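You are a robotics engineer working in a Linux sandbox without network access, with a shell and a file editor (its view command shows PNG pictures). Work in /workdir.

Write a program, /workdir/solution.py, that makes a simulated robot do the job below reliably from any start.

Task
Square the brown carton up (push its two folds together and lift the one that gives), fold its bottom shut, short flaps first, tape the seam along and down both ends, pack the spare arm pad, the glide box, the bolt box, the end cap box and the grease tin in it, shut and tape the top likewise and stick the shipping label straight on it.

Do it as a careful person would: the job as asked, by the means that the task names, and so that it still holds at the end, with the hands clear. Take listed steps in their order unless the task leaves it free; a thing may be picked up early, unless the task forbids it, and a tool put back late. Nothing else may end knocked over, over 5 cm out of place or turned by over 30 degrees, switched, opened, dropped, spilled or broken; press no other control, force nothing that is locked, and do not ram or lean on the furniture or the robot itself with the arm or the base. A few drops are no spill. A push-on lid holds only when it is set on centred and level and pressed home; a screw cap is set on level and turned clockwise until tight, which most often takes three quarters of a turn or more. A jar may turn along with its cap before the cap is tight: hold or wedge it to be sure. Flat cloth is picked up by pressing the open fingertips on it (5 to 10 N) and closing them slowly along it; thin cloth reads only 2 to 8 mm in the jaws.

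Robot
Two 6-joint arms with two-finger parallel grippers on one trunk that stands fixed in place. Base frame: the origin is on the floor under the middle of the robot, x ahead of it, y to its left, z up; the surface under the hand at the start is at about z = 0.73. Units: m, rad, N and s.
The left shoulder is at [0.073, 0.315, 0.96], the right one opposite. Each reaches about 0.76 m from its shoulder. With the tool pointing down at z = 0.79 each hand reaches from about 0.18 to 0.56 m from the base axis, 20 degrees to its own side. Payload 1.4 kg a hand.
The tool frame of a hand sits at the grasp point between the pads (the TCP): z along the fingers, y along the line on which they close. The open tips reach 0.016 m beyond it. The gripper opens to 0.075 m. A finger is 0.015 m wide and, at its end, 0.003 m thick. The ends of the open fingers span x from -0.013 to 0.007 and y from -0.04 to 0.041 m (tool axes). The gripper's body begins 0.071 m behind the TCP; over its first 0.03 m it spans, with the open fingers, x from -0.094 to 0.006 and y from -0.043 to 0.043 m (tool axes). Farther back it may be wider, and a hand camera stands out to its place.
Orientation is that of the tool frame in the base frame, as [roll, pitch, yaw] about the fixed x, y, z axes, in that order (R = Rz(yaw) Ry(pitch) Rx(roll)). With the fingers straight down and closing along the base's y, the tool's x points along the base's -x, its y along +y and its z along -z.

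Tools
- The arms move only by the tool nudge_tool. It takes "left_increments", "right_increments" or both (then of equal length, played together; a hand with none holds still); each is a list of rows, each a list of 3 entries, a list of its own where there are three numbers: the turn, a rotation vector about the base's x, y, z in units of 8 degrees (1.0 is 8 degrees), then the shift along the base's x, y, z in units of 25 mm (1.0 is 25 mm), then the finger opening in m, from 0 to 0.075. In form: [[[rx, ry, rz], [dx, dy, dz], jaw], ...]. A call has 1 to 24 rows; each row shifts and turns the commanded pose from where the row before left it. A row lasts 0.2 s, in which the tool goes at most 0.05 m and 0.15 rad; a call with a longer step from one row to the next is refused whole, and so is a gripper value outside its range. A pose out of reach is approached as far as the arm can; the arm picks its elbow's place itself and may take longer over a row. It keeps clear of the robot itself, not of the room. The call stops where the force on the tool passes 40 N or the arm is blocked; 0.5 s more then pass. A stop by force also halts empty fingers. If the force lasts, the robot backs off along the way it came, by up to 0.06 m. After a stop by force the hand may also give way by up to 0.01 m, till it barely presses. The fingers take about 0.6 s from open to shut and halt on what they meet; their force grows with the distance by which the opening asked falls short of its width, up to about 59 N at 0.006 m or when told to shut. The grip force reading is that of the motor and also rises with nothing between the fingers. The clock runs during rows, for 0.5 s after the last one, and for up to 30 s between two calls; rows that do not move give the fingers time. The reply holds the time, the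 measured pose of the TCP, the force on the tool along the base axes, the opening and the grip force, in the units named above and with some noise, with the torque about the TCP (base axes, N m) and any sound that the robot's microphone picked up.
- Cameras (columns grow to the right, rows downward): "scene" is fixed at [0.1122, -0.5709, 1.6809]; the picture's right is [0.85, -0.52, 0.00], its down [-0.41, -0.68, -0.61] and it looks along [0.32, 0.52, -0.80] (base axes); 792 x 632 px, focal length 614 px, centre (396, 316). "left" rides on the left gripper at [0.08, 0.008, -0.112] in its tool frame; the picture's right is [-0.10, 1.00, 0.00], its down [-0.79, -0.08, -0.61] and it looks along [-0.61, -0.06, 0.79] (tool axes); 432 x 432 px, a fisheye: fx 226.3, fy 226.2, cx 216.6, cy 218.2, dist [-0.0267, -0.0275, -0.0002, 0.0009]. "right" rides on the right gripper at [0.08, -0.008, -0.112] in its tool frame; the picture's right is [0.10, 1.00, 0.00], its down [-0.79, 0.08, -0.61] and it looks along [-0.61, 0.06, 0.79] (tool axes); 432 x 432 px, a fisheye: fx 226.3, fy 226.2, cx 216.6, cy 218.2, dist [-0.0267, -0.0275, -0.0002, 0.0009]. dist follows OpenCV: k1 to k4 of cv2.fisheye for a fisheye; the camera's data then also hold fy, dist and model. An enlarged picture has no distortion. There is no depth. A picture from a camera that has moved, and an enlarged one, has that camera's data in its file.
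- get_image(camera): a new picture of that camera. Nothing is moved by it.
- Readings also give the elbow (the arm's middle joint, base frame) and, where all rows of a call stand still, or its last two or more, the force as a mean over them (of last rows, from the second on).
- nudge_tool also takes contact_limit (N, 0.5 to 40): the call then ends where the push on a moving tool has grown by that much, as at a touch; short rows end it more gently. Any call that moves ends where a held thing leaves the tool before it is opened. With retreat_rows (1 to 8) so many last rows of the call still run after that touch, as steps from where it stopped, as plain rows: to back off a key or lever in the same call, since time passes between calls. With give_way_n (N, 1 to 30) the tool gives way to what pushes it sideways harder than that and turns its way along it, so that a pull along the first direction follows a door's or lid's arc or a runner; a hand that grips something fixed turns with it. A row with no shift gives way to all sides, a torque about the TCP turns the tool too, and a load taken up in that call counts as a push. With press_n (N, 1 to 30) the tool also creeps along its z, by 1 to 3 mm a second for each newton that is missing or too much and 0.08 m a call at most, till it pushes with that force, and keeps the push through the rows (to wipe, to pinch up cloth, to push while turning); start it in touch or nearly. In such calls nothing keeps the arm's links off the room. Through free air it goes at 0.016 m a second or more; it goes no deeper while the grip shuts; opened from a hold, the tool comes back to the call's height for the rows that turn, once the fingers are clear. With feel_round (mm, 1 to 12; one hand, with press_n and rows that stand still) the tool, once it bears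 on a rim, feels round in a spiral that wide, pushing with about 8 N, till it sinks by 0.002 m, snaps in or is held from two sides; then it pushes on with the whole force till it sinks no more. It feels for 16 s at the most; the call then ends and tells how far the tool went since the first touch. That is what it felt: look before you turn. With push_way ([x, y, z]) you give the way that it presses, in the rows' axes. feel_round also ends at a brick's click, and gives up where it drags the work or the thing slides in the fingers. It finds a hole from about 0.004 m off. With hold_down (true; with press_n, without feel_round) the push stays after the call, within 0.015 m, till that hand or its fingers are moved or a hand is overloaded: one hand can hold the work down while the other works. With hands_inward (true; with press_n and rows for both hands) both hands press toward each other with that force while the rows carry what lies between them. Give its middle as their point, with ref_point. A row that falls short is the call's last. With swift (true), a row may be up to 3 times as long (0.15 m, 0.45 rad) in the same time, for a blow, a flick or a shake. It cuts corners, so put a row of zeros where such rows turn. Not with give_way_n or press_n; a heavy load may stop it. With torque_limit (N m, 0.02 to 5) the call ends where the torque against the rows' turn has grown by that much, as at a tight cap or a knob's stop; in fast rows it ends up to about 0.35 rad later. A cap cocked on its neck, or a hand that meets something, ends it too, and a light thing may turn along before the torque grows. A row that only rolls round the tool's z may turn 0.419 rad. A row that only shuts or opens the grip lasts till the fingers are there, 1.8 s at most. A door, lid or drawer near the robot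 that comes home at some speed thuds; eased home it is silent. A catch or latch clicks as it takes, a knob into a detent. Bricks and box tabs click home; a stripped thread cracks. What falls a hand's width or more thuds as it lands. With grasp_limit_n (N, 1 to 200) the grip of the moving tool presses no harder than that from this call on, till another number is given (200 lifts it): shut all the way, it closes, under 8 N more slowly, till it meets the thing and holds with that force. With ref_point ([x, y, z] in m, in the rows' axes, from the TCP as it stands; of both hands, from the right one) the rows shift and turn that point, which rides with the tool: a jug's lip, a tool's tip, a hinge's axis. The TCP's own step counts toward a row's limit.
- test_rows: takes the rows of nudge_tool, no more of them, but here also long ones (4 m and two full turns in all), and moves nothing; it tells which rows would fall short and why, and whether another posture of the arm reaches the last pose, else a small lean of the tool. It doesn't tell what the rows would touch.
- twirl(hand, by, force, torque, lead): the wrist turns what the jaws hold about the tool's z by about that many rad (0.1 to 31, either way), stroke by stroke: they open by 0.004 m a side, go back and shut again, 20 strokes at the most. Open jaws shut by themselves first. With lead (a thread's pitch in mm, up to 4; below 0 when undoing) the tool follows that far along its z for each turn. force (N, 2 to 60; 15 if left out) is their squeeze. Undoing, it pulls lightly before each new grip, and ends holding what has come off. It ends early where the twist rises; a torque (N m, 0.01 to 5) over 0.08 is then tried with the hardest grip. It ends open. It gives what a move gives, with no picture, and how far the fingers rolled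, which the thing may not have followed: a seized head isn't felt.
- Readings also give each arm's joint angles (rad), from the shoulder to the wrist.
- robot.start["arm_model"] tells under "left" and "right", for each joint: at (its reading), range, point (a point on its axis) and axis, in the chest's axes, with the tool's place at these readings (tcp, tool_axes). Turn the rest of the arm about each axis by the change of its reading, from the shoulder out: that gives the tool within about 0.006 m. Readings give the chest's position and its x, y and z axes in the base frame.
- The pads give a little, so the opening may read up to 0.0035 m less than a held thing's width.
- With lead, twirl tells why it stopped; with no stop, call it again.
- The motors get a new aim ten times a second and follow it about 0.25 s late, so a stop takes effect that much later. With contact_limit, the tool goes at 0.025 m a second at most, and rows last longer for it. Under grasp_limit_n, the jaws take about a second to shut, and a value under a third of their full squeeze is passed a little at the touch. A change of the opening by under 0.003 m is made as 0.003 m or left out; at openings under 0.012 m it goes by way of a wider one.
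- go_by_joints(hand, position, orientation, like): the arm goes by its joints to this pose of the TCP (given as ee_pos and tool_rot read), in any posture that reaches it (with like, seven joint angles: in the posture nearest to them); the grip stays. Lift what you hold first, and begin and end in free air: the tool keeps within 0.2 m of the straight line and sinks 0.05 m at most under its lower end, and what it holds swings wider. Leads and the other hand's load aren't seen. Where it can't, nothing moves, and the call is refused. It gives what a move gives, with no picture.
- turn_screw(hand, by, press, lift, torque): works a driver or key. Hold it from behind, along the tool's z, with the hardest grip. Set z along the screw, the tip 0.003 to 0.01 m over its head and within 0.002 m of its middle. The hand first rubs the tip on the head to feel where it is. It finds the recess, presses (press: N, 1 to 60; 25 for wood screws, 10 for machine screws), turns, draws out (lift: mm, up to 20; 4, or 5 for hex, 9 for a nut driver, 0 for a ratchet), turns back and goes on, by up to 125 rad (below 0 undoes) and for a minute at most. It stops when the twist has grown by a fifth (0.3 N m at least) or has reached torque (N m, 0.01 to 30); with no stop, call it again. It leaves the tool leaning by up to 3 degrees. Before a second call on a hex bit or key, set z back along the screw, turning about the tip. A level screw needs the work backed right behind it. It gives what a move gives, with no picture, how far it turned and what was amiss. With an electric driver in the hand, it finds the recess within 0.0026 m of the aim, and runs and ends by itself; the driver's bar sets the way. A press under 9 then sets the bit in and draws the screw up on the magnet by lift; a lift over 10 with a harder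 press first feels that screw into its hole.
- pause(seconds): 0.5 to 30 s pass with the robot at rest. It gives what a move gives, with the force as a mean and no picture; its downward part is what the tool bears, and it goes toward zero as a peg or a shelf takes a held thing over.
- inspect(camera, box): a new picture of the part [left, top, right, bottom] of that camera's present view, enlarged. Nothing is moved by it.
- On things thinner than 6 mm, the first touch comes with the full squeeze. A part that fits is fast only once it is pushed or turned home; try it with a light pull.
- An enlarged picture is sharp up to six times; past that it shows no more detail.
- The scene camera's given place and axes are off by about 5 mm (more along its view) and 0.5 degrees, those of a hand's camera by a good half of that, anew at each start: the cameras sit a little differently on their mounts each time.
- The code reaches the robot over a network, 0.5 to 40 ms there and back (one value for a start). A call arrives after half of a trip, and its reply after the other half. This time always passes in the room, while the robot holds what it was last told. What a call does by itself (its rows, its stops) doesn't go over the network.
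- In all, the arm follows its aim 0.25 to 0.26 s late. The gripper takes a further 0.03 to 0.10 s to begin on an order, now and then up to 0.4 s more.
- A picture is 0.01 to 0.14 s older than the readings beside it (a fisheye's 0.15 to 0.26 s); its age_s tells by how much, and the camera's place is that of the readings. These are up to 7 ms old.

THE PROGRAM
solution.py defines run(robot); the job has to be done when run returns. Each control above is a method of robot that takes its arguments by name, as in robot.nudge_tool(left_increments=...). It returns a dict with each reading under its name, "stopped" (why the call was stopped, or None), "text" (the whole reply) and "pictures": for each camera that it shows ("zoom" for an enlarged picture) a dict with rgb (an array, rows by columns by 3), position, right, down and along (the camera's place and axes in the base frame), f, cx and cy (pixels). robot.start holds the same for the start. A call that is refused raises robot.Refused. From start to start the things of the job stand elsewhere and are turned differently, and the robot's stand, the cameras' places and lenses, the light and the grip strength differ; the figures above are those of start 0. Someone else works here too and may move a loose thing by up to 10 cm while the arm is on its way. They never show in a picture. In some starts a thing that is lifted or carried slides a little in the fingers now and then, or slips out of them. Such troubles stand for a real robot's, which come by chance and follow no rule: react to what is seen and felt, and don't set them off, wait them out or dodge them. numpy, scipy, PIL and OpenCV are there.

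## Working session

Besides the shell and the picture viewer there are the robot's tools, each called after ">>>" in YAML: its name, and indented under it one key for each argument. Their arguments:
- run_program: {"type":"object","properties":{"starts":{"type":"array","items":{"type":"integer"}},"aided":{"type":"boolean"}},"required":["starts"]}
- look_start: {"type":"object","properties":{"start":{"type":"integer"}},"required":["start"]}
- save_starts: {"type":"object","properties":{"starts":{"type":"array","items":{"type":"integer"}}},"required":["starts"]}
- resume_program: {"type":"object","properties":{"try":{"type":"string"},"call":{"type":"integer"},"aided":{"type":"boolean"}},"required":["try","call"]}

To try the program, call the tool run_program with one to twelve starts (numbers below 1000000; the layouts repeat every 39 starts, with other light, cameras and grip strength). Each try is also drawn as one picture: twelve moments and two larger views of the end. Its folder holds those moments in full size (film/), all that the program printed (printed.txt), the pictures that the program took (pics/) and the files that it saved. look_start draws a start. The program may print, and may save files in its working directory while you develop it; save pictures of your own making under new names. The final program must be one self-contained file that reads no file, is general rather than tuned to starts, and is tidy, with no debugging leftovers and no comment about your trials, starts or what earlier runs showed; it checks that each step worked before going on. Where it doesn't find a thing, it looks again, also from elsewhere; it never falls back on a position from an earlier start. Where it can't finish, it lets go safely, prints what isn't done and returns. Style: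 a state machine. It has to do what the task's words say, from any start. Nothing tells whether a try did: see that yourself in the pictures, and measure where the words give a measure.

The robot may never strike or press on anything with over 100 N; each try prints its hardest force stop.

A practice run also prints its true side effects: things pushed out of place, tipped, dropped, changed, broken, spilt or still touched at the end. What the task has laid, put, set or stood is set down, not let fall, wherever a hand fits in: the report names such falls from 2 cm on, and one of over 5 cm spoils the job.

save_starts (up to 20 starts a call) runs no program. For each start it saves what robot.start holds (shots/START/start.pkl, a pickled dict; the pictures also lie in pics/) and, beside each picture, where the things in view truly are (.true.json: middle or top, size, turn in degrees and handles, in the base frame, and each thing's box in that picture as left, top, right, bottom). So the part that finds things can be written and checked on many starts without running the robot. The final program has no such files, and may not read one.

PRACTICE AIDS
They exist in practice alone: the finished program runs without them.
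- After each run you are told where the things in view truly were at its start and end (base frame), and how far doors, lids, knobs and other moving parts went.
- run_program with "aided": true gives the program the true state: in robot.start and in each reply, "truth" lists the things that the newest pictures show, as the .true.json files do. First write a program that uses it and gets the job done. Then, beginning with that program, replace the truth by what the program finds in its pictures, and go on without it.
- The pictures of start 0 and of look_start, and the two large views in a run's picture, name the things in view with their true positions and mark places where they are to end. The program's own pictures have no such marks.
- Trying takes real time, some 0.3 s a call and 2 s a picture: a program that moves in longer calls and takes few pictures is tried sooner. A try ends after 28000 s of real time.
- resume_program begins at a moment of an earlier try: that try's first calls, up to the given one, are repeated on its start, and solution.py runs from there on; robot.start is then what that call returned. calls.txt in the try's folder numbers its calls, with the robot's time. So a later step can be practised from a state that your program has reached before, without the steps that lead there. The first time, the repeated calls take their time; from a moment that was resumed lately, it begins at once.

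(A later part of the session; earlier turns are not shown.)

>>> run_program:
  starts: [5,6,19,2]
  aided: true

```text
start 5: the program ran to its end; ended at 193 s after 144 calls; force stops 0; side effects: order board was pushed out of place; picture: runs/066_start5/film.png
truly, at the start (base frame, m): brown carton middle [0.44, 0.025, 0.732], turned -90.0 degrees; spare arm pad middle [0.52, 0.318, 0.754], turned 90.0 degrees; brown carton inside top [0.395, 0.025, 0.818], turned -90.0 degrees; glide box middle [0.73, 0.278, 0.761], turned 90.0 degrees; bolt box middle [0.635, 0.273, 0.757], turned 90.0 degrees; end cap box middle [0.73, 0.373, 0.759], turned 180.0 degrees; grease tin middle [0.625, 0.368, 0.757], turned 90.0 degrees; shipping label middle [0.535, -0.515, 0.817], turned -90.0 degrees; brown carton back bottom flap middle [0.346, -0.145, 0.742], turned to 0.0 degrees (shut 90.0, open 0.0); brown carton front bottom flap middle [0.346, 0.025, 0.732], turned to 0.0 degrees (shut 90.0, open 0.0); brown carton back wall middle [0.44, -0.145, 0.742], turned to 178.0 degrees (shut 90.0, open 0.0); brown carton left bottom flap middle [0.35, 0.06, 0.739], turned to 0.0 degrees (shut 90.0, open 0.0); brown carton left wall middle [0.44, 0.06, 0.739], turned to 2.0 degrees (shut 90.0, open 0.0); brown carton back top flap middle [0.534, -0.145, 0.742], turned to 0.0 degrees (shut 90.0, open 0.0); brown carton front top flap middle [0.534, 0.025, 0.732], turned to 0.0 degrees (shut 90.0, open 0.0); brown carton left top flap middle [0.53, 0.06, 0.739], turned to 0.0 degrees (shut 90.0, open 0.0)
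truly, at the end (base frame, m): brown carton middle [0.567, 0.176, 0.732], turned -95.0 degrees; spare arm pad middle [0.544, 0.405, 0.754], turned 84.0 degrees; brown carton inside top [0.523, 0.18, 0.818], turned -95.0 degrees; glide box middle [0.748, 0.343, 0.761], turned 84.0 degrees; bolt box middle [0.653, 0.348, 0.757], turned 84.0 degrees; end cap box middle [0.758, 0.438, 0.759], turned 174.0 degrees; grease tin middle [0.653, 0.444, 0.757], turned 84.0 degrees; shipping label middle [0.533, -0.518, 0.817], turned -89.0 degrees; red tape gun middle [0.4, -0.476, 0.771], turned 39.0 degrees; packing board middle [0.518, -0.448, 0.736], turned -89.0 degrees; label feeder middle [0.559, -0.518, 0.779], turned -89.0 degrees; teal work t-shirt middle [0.477, 0.623, 0.774], its own corners (two of the hem, then the upper outer ends) [[0.383, 0.614, 0.734], [0.488, 0.642, 0.732], [0.4, 0.491, 0.742], [0.408, 0.682, 0.731]], the middle of its top edge [0.588, 0.59, 0.734], 12% lying open; brown carton left bottom flap middle [0.481, 0.22, 0.746], turned to 0.3 degrees (shut 90.0, open 0.0); brown carton front bottom flap middle [0.474, 0.185, 0.732], turned to 0.3 degrees (shut 90.0, open 0.0); order board middle [0.638, 0.395, 0.736], turned 84.0 degrees; brown carton left wall middle [0.57, 0.212, 0.746], turned to 7.2 degrees (shut 90.0, open 0.0)
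truly, parts that move: brown carton back bottom flap turns from 90 (shut) to 0 (open) degrees: 0 at the start, 0 to 0 on the way, 0 at the end; brown carton front bottom flap turns from 90 (shut) to 0 (open) degrees: 0 at the start, 0 to 0.5 on the way, 0.3 at the end; brown carton back wall turns from 90 (shut) to 0 (open) degrees: 178 at the start, 93.5 to 178 on the way, 172.8 at the end; brown carton left bottom flap turns from 90 (shut) to 0 (open) degrees: 0 at the start, 0 to 0.9 on the way, 0.3 at the end; brown carton left wall turns from 90 (shut) to 0 (open) degrees: 2 at the start, 2 to 86.5 on the way, 7.2 at the end; brown carton back top flap turns from 90 (shut) to 0 (open) degrees: 0 at the start, 0 to 0 on the way, 0 at the end; brown carton front top flap turns from 90 (shut) to 0 (open) degrees: 0 at the start, 0 to 0.5 on the way, 0.5 at the end; brown carton left top flap turns from 90 (shut) to 0 (open) degrees: 0 at the start, 0 to 0 on the way, 0 at the end
square_up: can't make out the carton
square_up: can't make out the carton

start 6: the program ran to its end; ended at 505 s after 307 calls; force stops 0; side effects: tape gun is still touched; picture: runs/066_start6/film.png
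truly, at the start (base frame, m): brown carton middle [0.397, 0.182, 0.732], turned -86.0 degrees; spare arm pad middle [0.6, 0.438, 0.754], turned -93.0 degrees; brown carton inside top [0.353, 0.179, 0.818], turned -86.0 degrees; glide box middle [0.393, 0.49, 0.761], turned -93.0 degrees; bolt box middle [0.488, 0.49, 0.757], turned -93.0 degrees; end cap box middle [0.388, 0.395, 0.759], turned -3.0 degrees; grease tin middle [0.493, 0.394, 0.757], turned -93.0 degrees; shipping label middle [0.533, -0.332, 0.817], turned -88.0 degrees; brown carton back bottom flap middle [0.316, 0.005, 0.742], turned to 0.0 degrees (shut 90.0, open 0.0); brown carton right bottom flap middle [0.323, -0.029, 0.735], turned to -0.0 degrees (shut 90.0, open 0.0); brown carton back wall middle [0.41, 0.012, 0.742], turned to 178.0 degrees (shut 90.0, open 0.0); brown carton front bottom flap middle [0.303, 0.175, 0.732], turned to 0.0 degrees (shut 90.0, open 0.0); brown carton right wall middle [0.412, -0.023, 0.735], turned to 2.0 degrees (shut 90.0, open 0.0); brown carton left bottom flap middle [0.305, 0.21, 0.739], turned to 0.0 degrees (shut 90.0, open 0.0); order board middle [0.506, 0.444, 0.736], turned -93.0 degrees; brown carton left wall middle [0.394, 0.217, 0.739], turned to 2.0 degrees (shut 90.0, open 0.0)
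truly, at the end (base frame, m): brown carton middle [0.463, 0.187, 0.866], turned -5.0 degrees; spare arm pad middle [0.603, 0.444, 0.754], turned -95.0 degrees; brown carton inside top [0.471, 0.273, 0.911], turned -5.0 degrees; glide box middle [0.398, 0.503, 0.761], turned -95.0 degrees; bolt box middle [0.493, 0.499, 0.757], turned -95.0 degrees; end cap box middle [0.389, 0.408, 0.759], turned -5.0 degrees; shipping label middle [0.533, -0.332, 0.817], turned -88.0 degrees; red tape gun middle [0.257, -0.438, 0.966], turned 177.0 degrees; brown carton left bottom flap middle [0.391, 0.281, 0.913], turned to 90.5 degrees (shut 90.0, open 0.0); brown carton back bottom flap middle [0.473, 0.326, 0.943], turned to 52.0 degrees (shut 90.0, open 0.0); brown carton left wall middle [0.348, 0.285, 0.866], turned to 90.7 degrees (shut 90.0, open 0.0); brown carton back wall middle [0.476, 0.36, 0.866], turned to 89.3 degrees (shut 90.0, open 0.0); brown carton left top flap middle [0.348, 0.285, 0.776], turned to -0.8 degrees (shut 90.0, open 0.0); brown carton front bottom flap middle [0.463, 0.189, 0.96], turned to 2.5 degrees (shut 90.0, open 0.0); brown carton right bottom flap middle [0.548, 0.266, 0.915], turned to 86.8 degrees (shut 90.0, open 0.0); order board middle [0.509, 0.453, 0.736], turned -95.0 degrees
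truly, parts that move: brown carton back bottom flap turns from 90 (shut) to 0 (open) degrees: 0 at the start, -2 to 90 on the way, 52 at the end; brown carton right bottom flap turns from 90 (shut) to 0 (open) degrees: -0 at the start, -0.7 to 129.9 on the way, 86.8 at the end; brown carton back wall turns from 90 (shut) to 0 (open) degrees: 178 at the start, 45 to 178 on the way, 89.3 at the end; brown carton front bottom flap turns from 90 (shut) to 0 (open) degrees: 0 at the start, -3.4 to 12.1 on the way, 2.5 at the end; brown carton right wall turns from 90 (shut) to 0 (open) degrees: 2 at the start, 2 to 135 on the way, 90.7 at the end; brown carton left bottom flap turns from 90 (shut) to 0 (open) degrees: 0 at the start, -0.9 to 148.2 on the way, 90.5 at the end; brown carton left wall turns from 90 (shut) to 0 (open) degrees: 2 at the start, 2 to 135 on the way, 90.7 at the end; brown carton left top flap turns from 90 (shut) to 0 (open) degrees: 0 at the start, -0.9 to 0 on the way, -0.8 at the end
square_up: the carton doesn't stay square
fold_long: a long flap didn't fold
tape: a hand can't reach its place
tape: a hand can't reach its place

start 19: the program ran to its end; ended at 402 s after 241 calls; force stops 0; side effects: none; picture: runs/066_start19/film.png
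truly, at the start (base frame, m): brown carton middle [0.422, 0.183, 0.732], turned -85.0 degrees; spare arm pad middle [0.581, 0.434, 0.754], turned -98.0 degrees; brown carton inside top [0.378, 0.179, 0.818], turned -85.0 degrees; glide box middle [0.379, 0.504, 0.761], turned -98.0 degrees; bolt box middle [0.473, 0.495, 0.757], turned -98.0 degrees; end cap box middle [0.365, 0.41, 0.759], turned -8.0 degrees; grease tin middle [0.47, 0.399, 0.757], turned -98.0 degrees; shipping label middle [0.483, -0.366, 0.817], turned -107.0 degrees; brown carton back bottom flap middle [0.344, 0.006, 0.742], turned to 0.0 degrees (shut 90.0, open 0.0); brown carton back wall middle [0.438, 0.014, 0.742], turned to 178.0 degrees (shut 90.0, open 0.0); brown carton front bottom flap middle [0.329, 0.175, 0.732], turned to 0.0 degrees (shut 90.0, open 0.0); brown carton left bottom flap middle [0.33, 0.21, 0.739], turned to 0.0 degrees (shut 90.0, open 0.0); brown carton left wall middle [0.419, 0.218, 0.739], turned to 2.0 degrees (shut 90.0, open 0.0); brown carton back top flap middle [0.531, 0.023, 0.742], turned to 0.0 degrees (shut 90.0, open 0.0); teal work t-shirt middle [0.477, 0.772, 0.774], its own corners (two of the hem, then the upper outer ends) [[0.383, 0.764, 0.734], [0.488, 0.792, 0.732], [0.397, 0.644, 0.742], [0.408, 0.832, 0.731]], the middle of its top edge [0.588, 0.74, 0.734], 12% lying open; brown carton front top flap middle [0.516, 0.192, 0.732], turned to 0.0 degrees (shut 90.0, open 0.0)
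truly, at the end (base frame, m): brown carton middle [0.426, 0.175, 0.866], turned -5.0 degrees; spare arm pad middle [0.581, 0.435, 0.754], turned -98.0 degrees; brown carton inside top [0.434, 0.262, 0.911], turned -5.0 degrees; glide box middle [0.379, 0.504, 0.761], turned -98.0 degrees; bolt box middle [0.474, 0.496, 0.757], turned -98.0 degrees; end cap box middle [0.365, 0.41, 0.759], turned -8.0 degrees; grease tin middle [0.47, 0.4, 0.757], turned -98.0 degrees; shipping label middle [0.483, -0.366, 0.817], turned -107.0 degrees; brown carton back bottom flap middle [0.433, 0.315, 0.944], turned to 52.3 degrees (shut 90.0, open 0.0); brown carton left bottom flap middle [0.353, 0.27, 0.911], turned to 92.5 degrees (shut 90.0, open 0.0); brown carton back wall middle [0.436, 0.349, 0.866], turned to 88.2 degrees (shut 90.0, open 0.0); brown carton left wall middle [0.31, 0.272, 0.866], turned to 91.8 degrees (shut 90.0, open 0.0); brown carton right bottom flap middle [0.509, 0.254, 0.916], turned to 86.1 degrees (shut 90.0, open 0.0); brown carton back top flap middle [0.436, 0.347, 0.773], turned to 1.8 degrees (shut 90.0, open 0.0); brown carton front bottom flap middle [0.427, 0.181, 0.96], turned to 7.1 degrees (shut 90.0, open 0.0); brown carton left top flap middle [0.31, 0.272, 0.777], turned to 0.0 degrees (shut 90.0, open 0.0)
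truly, parts that move: brown carton back bottom flap turns from 90 (shut) to 0 (open) degrees: 0 at the start, -1.5 to 90 on the way, 52.3 at the end; brown carton back wall turns from 90 (shut) to 0 (open) degrees: 178 at the start, 45 to 178 on the way, 88.2 at the end; brown carton front bottom flap turns from 90 (shut) to 0 (open) degrees: 0 at the start, -3 to 20.3 on the way, 7.1 at the end; brown carton left bottom flap turns from 90 (shut) to 0 (open) degrees: 0 at the start, -1.2 to 151.9 on the way, 92.5 at the end; brown carton left wall turns from 90 (shut) to 0 (open) degrees: 2 at the start, 2 to 135 on the way, 91.8 at the end; brown carton back top flap turns from 90 (shut) to 0 (open) degrees: 0 at the start, 0 to 3.3 on the way, 1.8 at the end; brown carton front top flap turns from 90 (shut) to 0 (open) degrees: 0 at the start, -2.9 to 1.2 on the way, 0.6 at the end; brown carton left top flap turns from 90 (shut) to 0 (open) degrees: 0 at the start, 0 to 0 on the way, 0 at the end
fold_long: a long flap didn't fold
fold_long: a long flap didn't fold

start 2: the program crashed; ended at 385 s after 271 calls; force stops 0; side effects: tape gun is still touched; spares carton back bottom is still touched; picture: runs/066_start2/film.png
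truly, at the start (base frame, m): brown carton middle [0.418, 0.022, 0.732], turned -82.0 degrees; spare arm pad middle [0.763, 0.298, 0.754], turned -86.0 degrees; brown carton inside top [0.374, 0.016, 0.818], turned -82.0 degrees; glide box middle [0.551, 0.322, 0.761], turned -86.0 degrees; bolt box middle [0.645, 0.334, 0.757], turned -86.0 degrees; end cap box middle [0.558, 0.227, 0.759], turned 4.0 degrees; grease tin middle [0.662, 0.24, 0.757], turned -86.0 degrees; shipping label middle [0.533, -0.491, 0.817], turned -86.0 degrees; brown carton back bottom flap middle [0.347, -0.159, 0.742], turned to 0.0 degrees (shut 90.0, open 0.0); brown carton back wall middle [0.44, -0.146, 0.742], turned to 178.0 degrees (shut 90.0, open 0.0); brown carton front bottom flap middle [0.325, 0.01, 0.732], turned to 0.0 degrees (shut 90.0, open 0.0); brown carton left bottom flap middle [0.324, 0.045, 0.739], turned to 0.0 degrees (shut 90.0, open 0.0); teal work t-shirt middle [0.477, 0.622, 0.774], its own corners (two of the hem, then the upper outer ends) [[0.383, 0.614, 0.734], [0.488, 0.642, 0.732], [0.397, 0.494, 0.742], [0.408, 0.682, 0.731]], the middle of its top edge [0.588, 0.59, 0.734], 12% lying open; brown carton left wall middle [0.413, 0.057, 0.739], turned to 2.0 degrees (shut 90.0, open 0.0); brown carton back top flap middle [0.533, -0.134, 0.742], turned to 0.0 degrees (shut 90.0, open 0.0); brown carton front top flap middle [0.511, 0.035, 0.732], turned to 0.0 degrees (shut 90.0, open 0.0)
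truly, at the end (base frame, m): brown carton middle [0.339, -0.106, 0.866], turned -41.0 degrees; spare arm pad middle [0.763, 0.298, 0.754], turned -86.0 degrees; brown carton inside top [0.397, -0.041, 0.911], turned -41.0 degrees; glide box middle [0.551, 0.322, 0.761], turned -86.0 degrees; bolt box middle [0.645, 0.334, 0.757], turned -86.0 degrees; end cap box middle [0.556, 0.231, 0.759], turned 2.0 degrees; grease tin middle [0.662, 0.24, 0.757], turned -86.0 degrees; shipping label middle [0.533, -0.491, 0.817], turned -86.0 degrees; brown carton left bottom flap middle [0.339, 0.008, 0.913], turned to 90.2 degrees (shut 90.0, open 0.0); brown carton left wall middle [0.308, 0.038, 0.866], turned to 87.9 degrees (shut 90.0, open 0.0); red tape gun middle [0.237, 0.102, 1.072], turned -41.0 degrees; brown carton back bottom flap middle [0.43, -0.012, 0.917], turned to 90.3 degrees (shut 90.0, open 0.0); brown carton back wall middle [0.459, 0.02, 0.866], turned to 92.1 degrees (shut 90.0, open 0.0); brown carton front bottom flap middle [0.368, -0.074, 0.917], turned to 90.3 degrees (shut 90.0, open 0.0); brown carton left top flap middle [0.308, 0.038, 0.777], turned to 0.0 degrees (shut 90.0, open 0.0); brown carton back top flap middle [0.458, 0.019, 0.773], turned to 1.7 degrees (shut 90.0, open 0.0)
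truly, parts that move: brown carton back bottom flap turns from 90 (shut) to 0 (open) degrees: 0 at the start, -1.2 to 90.3 on the way, 90.3 at the end; brown carton back wall turns from 90 (shut) to 0 (open) degrees: 178 at the start, 45 to 178 on the way, 92.1 at the end; brown carton front bottom flap turns from 90 (shut) to 0 (open) degrees: 0 at the start, -1.8 to 90.3 on the way, 90.3 at the end; brown carton left bottom flap turns from 90 (shut) to 0 (open) degrees: 0 at the start, -1.3 to 143 on the way, 90.2 at the end; brown carton left wall turns from 90 (shut) to 0 (open) degrees: 2 at the start, 2 to 90.4 on the way, 87.9 at the end; brown carton back top flap turns from 90 (shut) to 0 (open) degrees: 0 at the start, -0.2 to 1.7 on the way, 1.7 at the end; brown carton front top flap turns from 90 (shut) to 0 (open) degrees: 0 at the start, -0.5 to 1.9 on the way, 0.7 at the end; brown carton right bottom flap turns from 90 (shut) to 0 (open) degrees: -0 at the start, -0.3 to 149.6 on the way, 91.1 at the end
tape: a hand fell short of its place
Traceback (most recent call last):
  File "solution.py", line 1843, in run
    state = getattr(job, state)()
  File "solution.py", line 1660, in tape
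    roll([(0.117, top, 36), (END + 0.006, top + 0.002, 34), (wall + 0.002, LID + 0.002, 32), (wall + 0.002, LID - 0.008, 32)], (0, 0))
    ~~~~^^^^^^^^^^^^^^^^^^^^^^^^^^^^^^^^^^^^^^^^^^^^^^^^^^^^^^^^^^^^^^^^^^^^^^^^^^^^^^^^^^^^^^^^^^^^^^^^^^^^^^^^^^^^^^^^^^^^^^^^^^^^^^
  File "solution.py", line 1632, in roll
    arms.move({**{h: arms[h].goal for h in pushes}, 'right': aim(*station)}, 0.012, pushes=pushes, rest=1)
    ~~~~~~~~~^^^^^^^^^^^^^^^^^^^^^^^^^^^^^^^^^^^^^^^^^^^^^^^^^^^^^^^^^^^^^^^^^^^^^^^^^^^^^^^^^^^^^^^^^^^^^
  File "solution.py", line 790, in move
    self.play(paths, **rest)
    ~~~~~~~~~^^^^^^^^^^^^^^^
  File "solution.py", line 761, in play
    raise Trouble(self.reply['stopped'] or 'a hand fell short of its place')
<run_path>.Trouble: a hand fell short of its place

During handling of the above exception, another exception occurred:

Traceback (most recent call last):
  File "solution.py", line 1849, in run
    job.recover()
    ~~~~~~~~~~~^^
  File "solution.py", line 1831, in recover
    arms.move({h: [arms[h].above(arms[h].goal @ shift(0, 0, -0.02), up) for up in (0.01, 0.06)] for h in HANDS}, 0.02)
    ~~~~~~~~~^^^^^^^^^^^^^^^^^^^^^^^^^^^^^^^^^^^^^^^^^^^^^^^^^^^^^^^^^^^^^^^^^^^^^^^^^^^^^^^^^^^^^^^^^^^^^^^^^^^^^^^^^
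  File "solution.py", line 790, in move
    self.play(paths, **rest)
    ~~~~~~~~~^^^^^^^^^^^^^^^
  File "solution.py", line 761, in play
    raise Trouble(self.reply['stopped'] or 'a hand fell short of its place')
<run_path>.Trouble: a hand fell short of its place
```

```bash
cd /workdir; dev/l "5|6" 170 | grep -vE "haul|    f[0-9]|survey|find met|grip r|set r|held met"
```

```text
## 066_start5
20 == turn_gun t=30
41 == centre t=63
42 carton met [0.88] at 0.437 0.025 -0 open 2 flaps 0/0/-0/0 err [-0.6 -0.6 -0.1] -0.0 tilt 0 open 2.0 bot 0/0/0/-0 top 0/0/0/-0
46 carton met [0.78] at 0.438 0.025 -0 open 2 flaps 0/-0/0/0 err [ 0.5 -0.5 -0. ] -0.1 tilt 0 open 2.0 bot 0/0/0/-0 top 0/0/0/-0
62 carton met [0.65] at 0.551 0.039 -1 open 2 flaps -0/-0/1/0 err [ 0.8 1.6 -0. ] -0.1 tilt 0 open 2.0 bot 0/0/0/-0 top 0/0/0/-0
62 == squeeze t=84
66 carton met [0.72] at 0.551 0.038 -2 open 2 flaps -0/-0/1/0 err [ 0.2 0. -0.1] -0.2 tilt 0 open 2.0 bot 0/0/0/-0 top 0/0/0/-0
73 clamp left [-30.5 130.6 1.2] right [ -37.6 -281.8 2.2] floor -0.73 over 2.94 span 412.36
75 clamp left [-30.5 130.6 1.2] right [ -36.2 -281.1 8.5] floor -0.73 over 9.22 span 411.69
91    gave nearer 19.0 T[0.551 -0.023 0.780] a[1.00 -0.06 -0.00] b-4 tilt -0 open 32.9 bot 0/0/0/-0 top 0/0/0/-0 F [ 0 -8 -5] [0 6 1]
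94    upright T[0.555 0.036 0.819] a[1.00 -0.07 -0.01] b-4 tilt 0 open 83.2 bot 0/0/0/-0 top 0/0/0/-0 F [ 0 -3 -5] [0 2 0]
100 carton met [0.75 0.74] at 0.555 0.047 -4 open 19 flaps -0/-0/1/-0 err [ 0.6 -0.2 0.4] -0.1 tilt 0 open 18.8 bot 0/0/0/-0 top 0/0/0/-0
100 == square_up t=125
104 carton met [0.72] at 0.555 0.049 -4 open 18 flaps -0/-0/1/-0 err [-0.1 0.1 0.3] -0.2 tilt -0 open 17.7 bot 0/0/0/-0 top 0/0/0/-0
114    ninety T[0.557 0.050 0.819] a[1.00 -0.06 -0.01] b-4 tilt 0 open 86.5 bot 0/0/0/-0 top 0/0/0/-0 F [ 0 0 -4] [ 1 2 -3]
118    shifted T[0.551 -0.035 0.820] a[1.00 -0.03 -0.00] b-2 tilt 1 open 83.4 bot 0/0/0/-0 top 0/0/0/-0 F [-1 -1 3] [ 0 3 -7]
121    alone T[0.550 0.002 0.808] a[1.00 -0.05 0.00] b-3 tilt -2 open 53.8 bot 0/0/0/-0 top 0/0/0/-0 F [0 0 0] [ 0 0 -2]
123    114 T[0.553 0.047 0.804] a[1.00 -0.04 0.00] b-2 tilt 0 open 56.3 bot 0/0/0/-0 top 0/0/0/-0 F [0 0 1] [-1 2 -2]
125    over T[0.558 0.112 0.784] a[0.99 -0.10 0.00] b-6 tilt 0 open 35.9 bot 0/0/0/-0 top 0/0/0/-0 F [0 0 1] [ 1 3 -2]
130 carton met [0.15 0.13 0.15 0.16 0.19 0.17 0.17 0.18] at 0.559 0.115 -4 open 42 flaps -0/-0/1/-0 err [ -3.6 -53.2 18.3] 2.2 tilt 0 open 27.6 bot 0/1/0/-0 top 0/0/0/-0
131    TROUBLE square_up can't make out the carton T[0.558 0.106 0.773] a[0.99 -0.11 -0.00] b-6 tilt 0 open 27.6 bot 0/1/0/-0 top 0/0/0/-0 F [0 0 1] [0 0 2]
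139 carton met [0.10 0.18] at 0.551 0.025 -5 open 92 flaps -0/-0/0/0 err [ -6.8 -64.7 73. ] 0.0 tilt 0 open 8.3 bot 0/0/0/-0 top 0/0/0/-0
140    TROUBLE square_up can't make out the carton T[0.558 0.092 0.746] a[1.00 -0.09 -0.00] b-5 tilt 0 open 8.3 bot 0/0/0/-0 top 0/0/0/-0 F [0 1 1] [ 0 -1 1]
## 066_start6
20 == turn_gun t=31
41 == centre t=65
42 carton met [0.49] at 0.391 0.180 5 open 2 flaps 0/-0/-0/0 err [-1.5 -0.8 0.4] 0.4 tilt 0 open 2.0 bot 0/0/0/-0 top 0/0/0/-0
46 carton met [0.59] at 0.394 0.181 4 open 2 flaps 0/-0/0/0 err [-0.5 0.3 -0.1] -0.5 tilt 0 open 2.0 bot 0/0/0/-0 top 0/0/0/-0
59 carton met [0.64] at 0.555 0.189 1 open 2 flaps 0/0/0/0 err [-0.6 -0.5 -0.1] 0.3 tilt 0 open 2.0 bot 0/0/0/-0 top 0/0/0/-0
59 == squeeze t=83
63 carton met [0.60] at 0.556 0.190 -0 open 2 flaps 0/1/1/0 err [-0.7 -0.1 -0. ] -0.5 tilt -0 open 2.0 bot 0/0/0/-0 top 0/0/0/-0
70 clamp left [-33.1 127.8 2.1] right [ -28.1 -281.3 14.8] floor 1.23 over 13.58 span 409.18
72 clamp left [-33.1 127.8 2.1] right [ -26.4 -279.6 15.9] floor 1.23 over 14.71 span 407.41
74 clamp left [-33. 127.9 2.1] right [ -27.7 -281.3 11.7] floor 1.23 over 10.51 span 409.19
90    gave nearer 17.8 T[0.561 0.125 0.783] a[1.00 -0.01 -0.00] b-0 tilt -0 open 35.2 bot 0/0/0/-0 top 0/0/0/-0 F [ 1 -8 -5] [-1 7 -1]
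93    upright T[0.557 0.186 0.825] a[1.00 -0.04 -0.01] b-2 tilt -2 open 84.2 bot 0/0/0/-0 top 0/0/0/-0 F [ 1 -3 -5] [ 1 2 -2]
99 carton met [0.34 0.63] at 0.559 0.195 -0 open 20 flaps 0/1/1/-0 err [-0.8 1.9 1.3] 0.2 tilt 0 open 18.9 bot 0/0/0/-0 top 0/0/0/-0
99 == square_up t=128
103 carton met [0.60] at 0.560 0.195 -1 open 19 flaps 0/1/1/-0 err [-0.2 2.1 0.6] 0.1 tilt 0 open 18.9 bot 0/0/0/-0 top 0/0/0/-0
112    ninety T[0.559 0.191 0.819] a[1.00 -0.02 -0.00] b-1 tilt 0 open 86.0 bot 0/0/0/-0 top 0/0/0/-0 F [ 1 0 -4] [ 0 2 -2]
116    shifted T[0.558 0.043 0.818] a[1.00 0.01 -0.00] b1 tilt 0 open 81.3 bot 0/0/0/-0 top 0/0/0/-0 F [ 0 -2 4] [ 0 3 -7]
119    alone T[0.550 0.093 0.800] a[1.00 0.00 0.00] b0 tilt -0 open 51.4 bot 0/0/0/-0 top 0/0/0/-0 F [0 0 0] [ 0 -1 -2]
121    114 T[0.542 0.132 0.771] a[1.00 -0.06 0.00] b-3 tilt 0 open 26.2 bot 0/0/0/-0 top 0/0/0/-0 F [ 0 -1 0] [ 1 1 -2]
123    over T[0.542 0.132 0.771] a[1.00 -0.06 0.00] b-3 tilt 0 open 26.2 bot 0/0/0/-0 top 0/0/0/-0 F [0 0 0] [ 2 1 -3]
128 carton met [0.13 0.14 0.13 0.12 0.65 0.17 0.20 0.22] at 0.547 0.210 -4 open 26 flaps -0/2/1/-0 err [-0.5 1.6 -0.4] -0.4 tilt 0 open 26.2 bot 0/0/0/-0 top 0/0/0/-0
129    TROUBLE square_up the carton doesn't stay square T[0.542 0.132 0.771] a[1.00 -0.06 0.00] b-3 tilt 0 open 26.2 bot 0/0/0/-0 top 0/0/0/-0 F [0 0 1] [-1 -1 2]
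137 carton met [0.67] at 0.547 0.208 -3 open 27 flaps -0/1/1/0 err [0.2 1.2 1.7] 0.2 tilt 0 open 26.2 bot 0/0/0/-0 top 0/0/0/-0
147    ninety T[0.550 0.202 0.819] a[1.00 -0.02 -0.00] b-1 tilt 1 open 87.6 bot 0/0/0/-0 top 0/0/0/-0 F [ 1 0 -6] [ 0 1 -2]
151    shifted T[0.540 0.052 0.818] a[1.00 0.02 -0.00] b1 tilt 0 open 85.6 bot 0/0/0/-0 top 0/0/0/-0 F [ 1 -2 1] [-1 2 -7]
154    alone T[0.539 0.054 0.818] a[1.00 0.02 -0.00] b1 tilt 0 open 85.7 bot 0/0/0/-0 top 1/0/0/-0 F [ 0 0 -3] [-1 1 -7]
156    114 T[0.538 0.096 0.811] a[1.00 0.02 0.00] b1 tilt 0 open 113.8 bot 0/0/0/-0 top 1/0/0/-0 F [ 0 0 -3] [-2 -2 -3]
158    over T[0.539 0.122 0.793] a[1.00 0.02 -0.00] b1 tilt -0 open 135.0 bot 0/0/0/-0 top 1/0/0/-0 F [ 0 0 -3] [ 1 -1 -4]
163 carton met [0.28 0.29 0.56 0.36] at 0.544 0.029 2 open 83 flaps -0/1/1/0 err [-0.8 0.9 0.6] 0.2 tilt -0 open 83.4 bot 0/0/0/-0 top 1/0/0/-0
163 == stand_up t=222
168 carton met [0.54] at 0.548 0.029 1 open 82 flaps -0/0/1/-0 err [3. 0.4 0.2] -0.1 tilt -0 open 82.4 bot 0/0/0/-0 top 1/0/0/-0
174    pinch l dp [ 0 1 -2] F [-0.5 -0.1 0.7] jaw 3.0
174    pinch r dp [-1 1 -1] F [ 0.6 -0.1 0.3] jaw 3.0
175    carried l dp [-2 0 -1] F [-0. 0.3 1.1] jaw 2.9
175    carried r dp [-3 0 1] F [ 0.2 -0.3 0.4] jaw 3.0
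176    carried T[0.446 0.038 0.890] a[0.65 -0.01 -0.76] b-1 tilt 0 open 90.5 bot 0/1/0/-0 top 1/0/0/-0 F [0 0 1] [0 0 0]
183    carried l dp [-1 2 7] F [ 0.1 -1. -3.2] jaw 3.0
183    carried r dp [-2 4 9] F [-0. -0.7 -1. ] jaw 3.0
184    carried T[0.404 0.043 0.869] a[0.02 0.02 -1.00] b59 tilt -0 open 90.2 bot 0/-1/1/0 top 1/0/0/-0 F [ 0 -1 -3] [ 0 -1 -1]
189 carton met [0.60] at 0.406 0.045 60 open 89 flaps -0/0/1/-1 err [ 0.4 -0.2 0.9] 0.9 tilt -0 open 89.6 bot 0/-1/1/0 top 1/0/0/-0
189 == fold_short t=266
193 carton met [0.61] at 0.407 0.046 59 open 89 flaps 1/-0/1/-0 err [1.1 0.8 0.7] 0.5 tilt 0 open 89.6 bot 0/-1/1/0 top 1/0/0/-0
198    bend 145 141 T[0.411 0.042 0.866] a[0.00 0.00 -1.00] b59 tilt -0 open 87.7 bot -1/145/1/129 top 1/0/0/-0 F [-2 2 -1] [ 1 -1 -4]
200    bend 147 141 T[0.411 0.042 0.866] a[0.00 0.00 -1.00] b59 tilt -0 open 87.8 bot -2/148/1/130 top 1/0/0/-0 F [-2 2 -3] [ 3 -1 -6]
202    bend 147 142 T[0.411 0.042 0.866] a[0.00 0.00 -1.00] b59 tilt 0 open 87.8 bot -2/148/1/130 top 1/0/0/-0 F [-2 2 -3] [ 3 -2 -4]
204    bend 148 143 T[0.411 0.042 0.866] a[0.00 0.00 -1.00] b59 tilt -0 open 87.8 bot -2/148/1/130 top 1/0/0/-0 F [-2 2 -3] [ 3 -3 -3]
206    held T[0.411 0.042 0.866] a[0.00 0.00 -1.00] b59 tilt -0 open 87.9 bot -2/148/1/130 top 1/0/0/-0 F [-2 3 -3] [ 3 -3 -4]
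210 carton met [0.59] at 0.406 0.044 57 open 88 flaps -0/92/1/95 err [-0. -1.4 0.8] -0.4 tilt -0 open 87.7 bot -1/90/-2/79 top 1/0/0/-0
210 == fold_long t=318
214 carton met [0.52] at 0.406 0.046 58 open 88 flaps -1/93/3/95 err [0.1 0.4 0.7] 0.1 tilt -0 open 87.7 bot -1/90/-2/79 top 0/0/1/-0
218    stroke 34 10 T[0.406 0.041 0.866] a[-0.00 -0.00 -1.00] b58 tilt -0 open 90.5 bot 10/90/17/79 top 1/0/1/-0 F [-1 -8 -7] [2 3 1]
223    stroke 30 50 T[0.428 0.056 0.866] a[-0.00 -0.00 -1.00] b66 tilt -0 open 90.4 bot 12/90/18/80 top -4/0/7/-0 F [-3 -6 -4] [ 3 10 -7]
226    stroke 50 52 T[0.423 0.067 0.866] a[0.00 -0.00 -1.00] b72 tilt -0 open 90.7 bot 12/90/21/81 top -2/0/7/-0 F [ -2 -11 -7] [ 3 10 -5]
229    stroke 90 90 T[0.433 0.089 0.862] a[-0.00 -0.00 -1.00] b72 tilt 0 open 91.5 bot 9/90/34/83 top -18/-0/7/-0 F [ 6 -14 -19] [ 1 9 -13]
234 carton met [0.11 0.11 0.36 0.35] at 0.445 0.133 75 open 88 flaps 9/92/15/87 err [-2.7 -1.1 1. ] 2.6 tilt 0 open 90.8 bot 2/90/42/86 top -18/-1/7/-0
235    TROUBLE fold_long a long flap didn't fold T[0.448 0.134 0.866] a[-0.00 0.00 -1.00] b73 tilt 0 open 90.8 bot 2/90/42/86 top -18/-1/7/-0 F [0 0 0] [ 0 -1 1]
243 carton met [0.18 0.40] at 0.481 0.184 99 open 90 flaps 8/92/15/87 err [ -1.5 -11.4 1. ] -0.1 tilt -0 open 90.7 bot 2/90/42/86 top -6/-1/7/-0
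248    bend 139 143 T[0.467 0.229 0.869] a[0.03 -0.00 -1.00] b93 tilt -2 open 89.1 bot 2/128/88/86 top -6/-1/7/1 F [-2 0 -3] [ 0 -1 0]
250    bend 152 145 T[0.460 0.228 0.874] a[0.07 0.00 -1.00] b93 tilt -4 open 89.1 bot 2/133/90/86 top -6/-1/7/1 F [-1 0 -4] [-2 -2 0]
252    bend 152 146 T[0.460 0.228 0.874] a[0.08 0.00 -1.00] b93 tilt -4 open 89.1 bot 2/134/90/86 top -6/-1/7/1 F [-2 0 -4] [-1 -2 0]
254    bend 152 146 T[0.460 0.228 0.874] a[0.08 0.00 -1.00] b93 tilt -4 open 89.1 bot 2/134/90/86 top -6/-1/7/1 F [-2 0 -4] [-1 -2 0]
256    held T[0.459 0.228 0.875] a[0.08 -0.00 -1.00] b93 tilt -5 open 89.2 bot 2/134/90/86 top -6/-1/7/1 F [-2 0 -3] [-2 -2 0]
260 carton met [0.18 0.50] at 0.463 0.220 89 open 91 flaps 3/89/-0/90 err [-1. -3.6 0.9] -1.2 tilt -0 open 88.7 bot 2/90/53/88 top -6/-1/7/1
260 == fold_long t=425
264 carton met [0.45 0.45] at 0.460 0.224 91 open 91 flaps 3/90/1/89 err [-3.3 0.7 0.9] 0.6 tilt -0 open 88.7 bot 2/90/53/88 top -6/-1/7/1
268    stroke 34 10 T[0.458 0.233 0.866] a[0.00 -0.00 -1.00] b86 tilt -0 open 88.7 bot 2/90/53/88 top -6/-1/7/1 F [-1 0 2] [ 0 -1 1]
273    stroke 30 50 T[0.464 0.266 0.872] a[-0.01 -0.08 -1.00] b83 tilt -0 open 89.2 bot 3/90/53/88 top -5/-1/7/1 F [-3 0 3] [-1 -1 0]
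276    stroke 50 52 T[0.464 0.265 0.872] a[-0.01 -0.08 -1.00] b83 tilt 0 open 89.2 bot 3/90/53/88 top -5/-1/7/1 F [0 0 0] [-1 -1 0]
279    stroke 90 90 T[0.468 0.273 0.866] a[-0.00 -0.01 -1.00] b85 tilt -0 open 90.8 bot 2/115/52/87 top -5/-1/7/1 F [-1 0 -2] [-1 -2 0]
284 carton met [0.23 0.20 0.36 0.45] at 0.463 0.271 84 open 91 flaps 44/92/50/89 err [-3.6 -1.6 0.9] -0.2 tilt -0 open 90.7 bot 2/90/52/87 top -5/-1/7/1
284 == tape t=466
298    TROUBLE tape a hand can't reach its place T[0.466 0.272 0.866] a[0.00 0.00 -1.00] b85 tilt -0 open 90.7 bot 2/90/52/87 top -5/-1/7/1 F [0 0 0] [ 0 0 -1]
303    TROUBLE tape a hand can't reach its place T[0.466 0.272 0.866] a[-0.00 0.00 -1.00] b85 tilt 0 open 90.7 bot 2/90/52/87 top -5/-1/7/1 F [0 0 1] [0 1 2]
```

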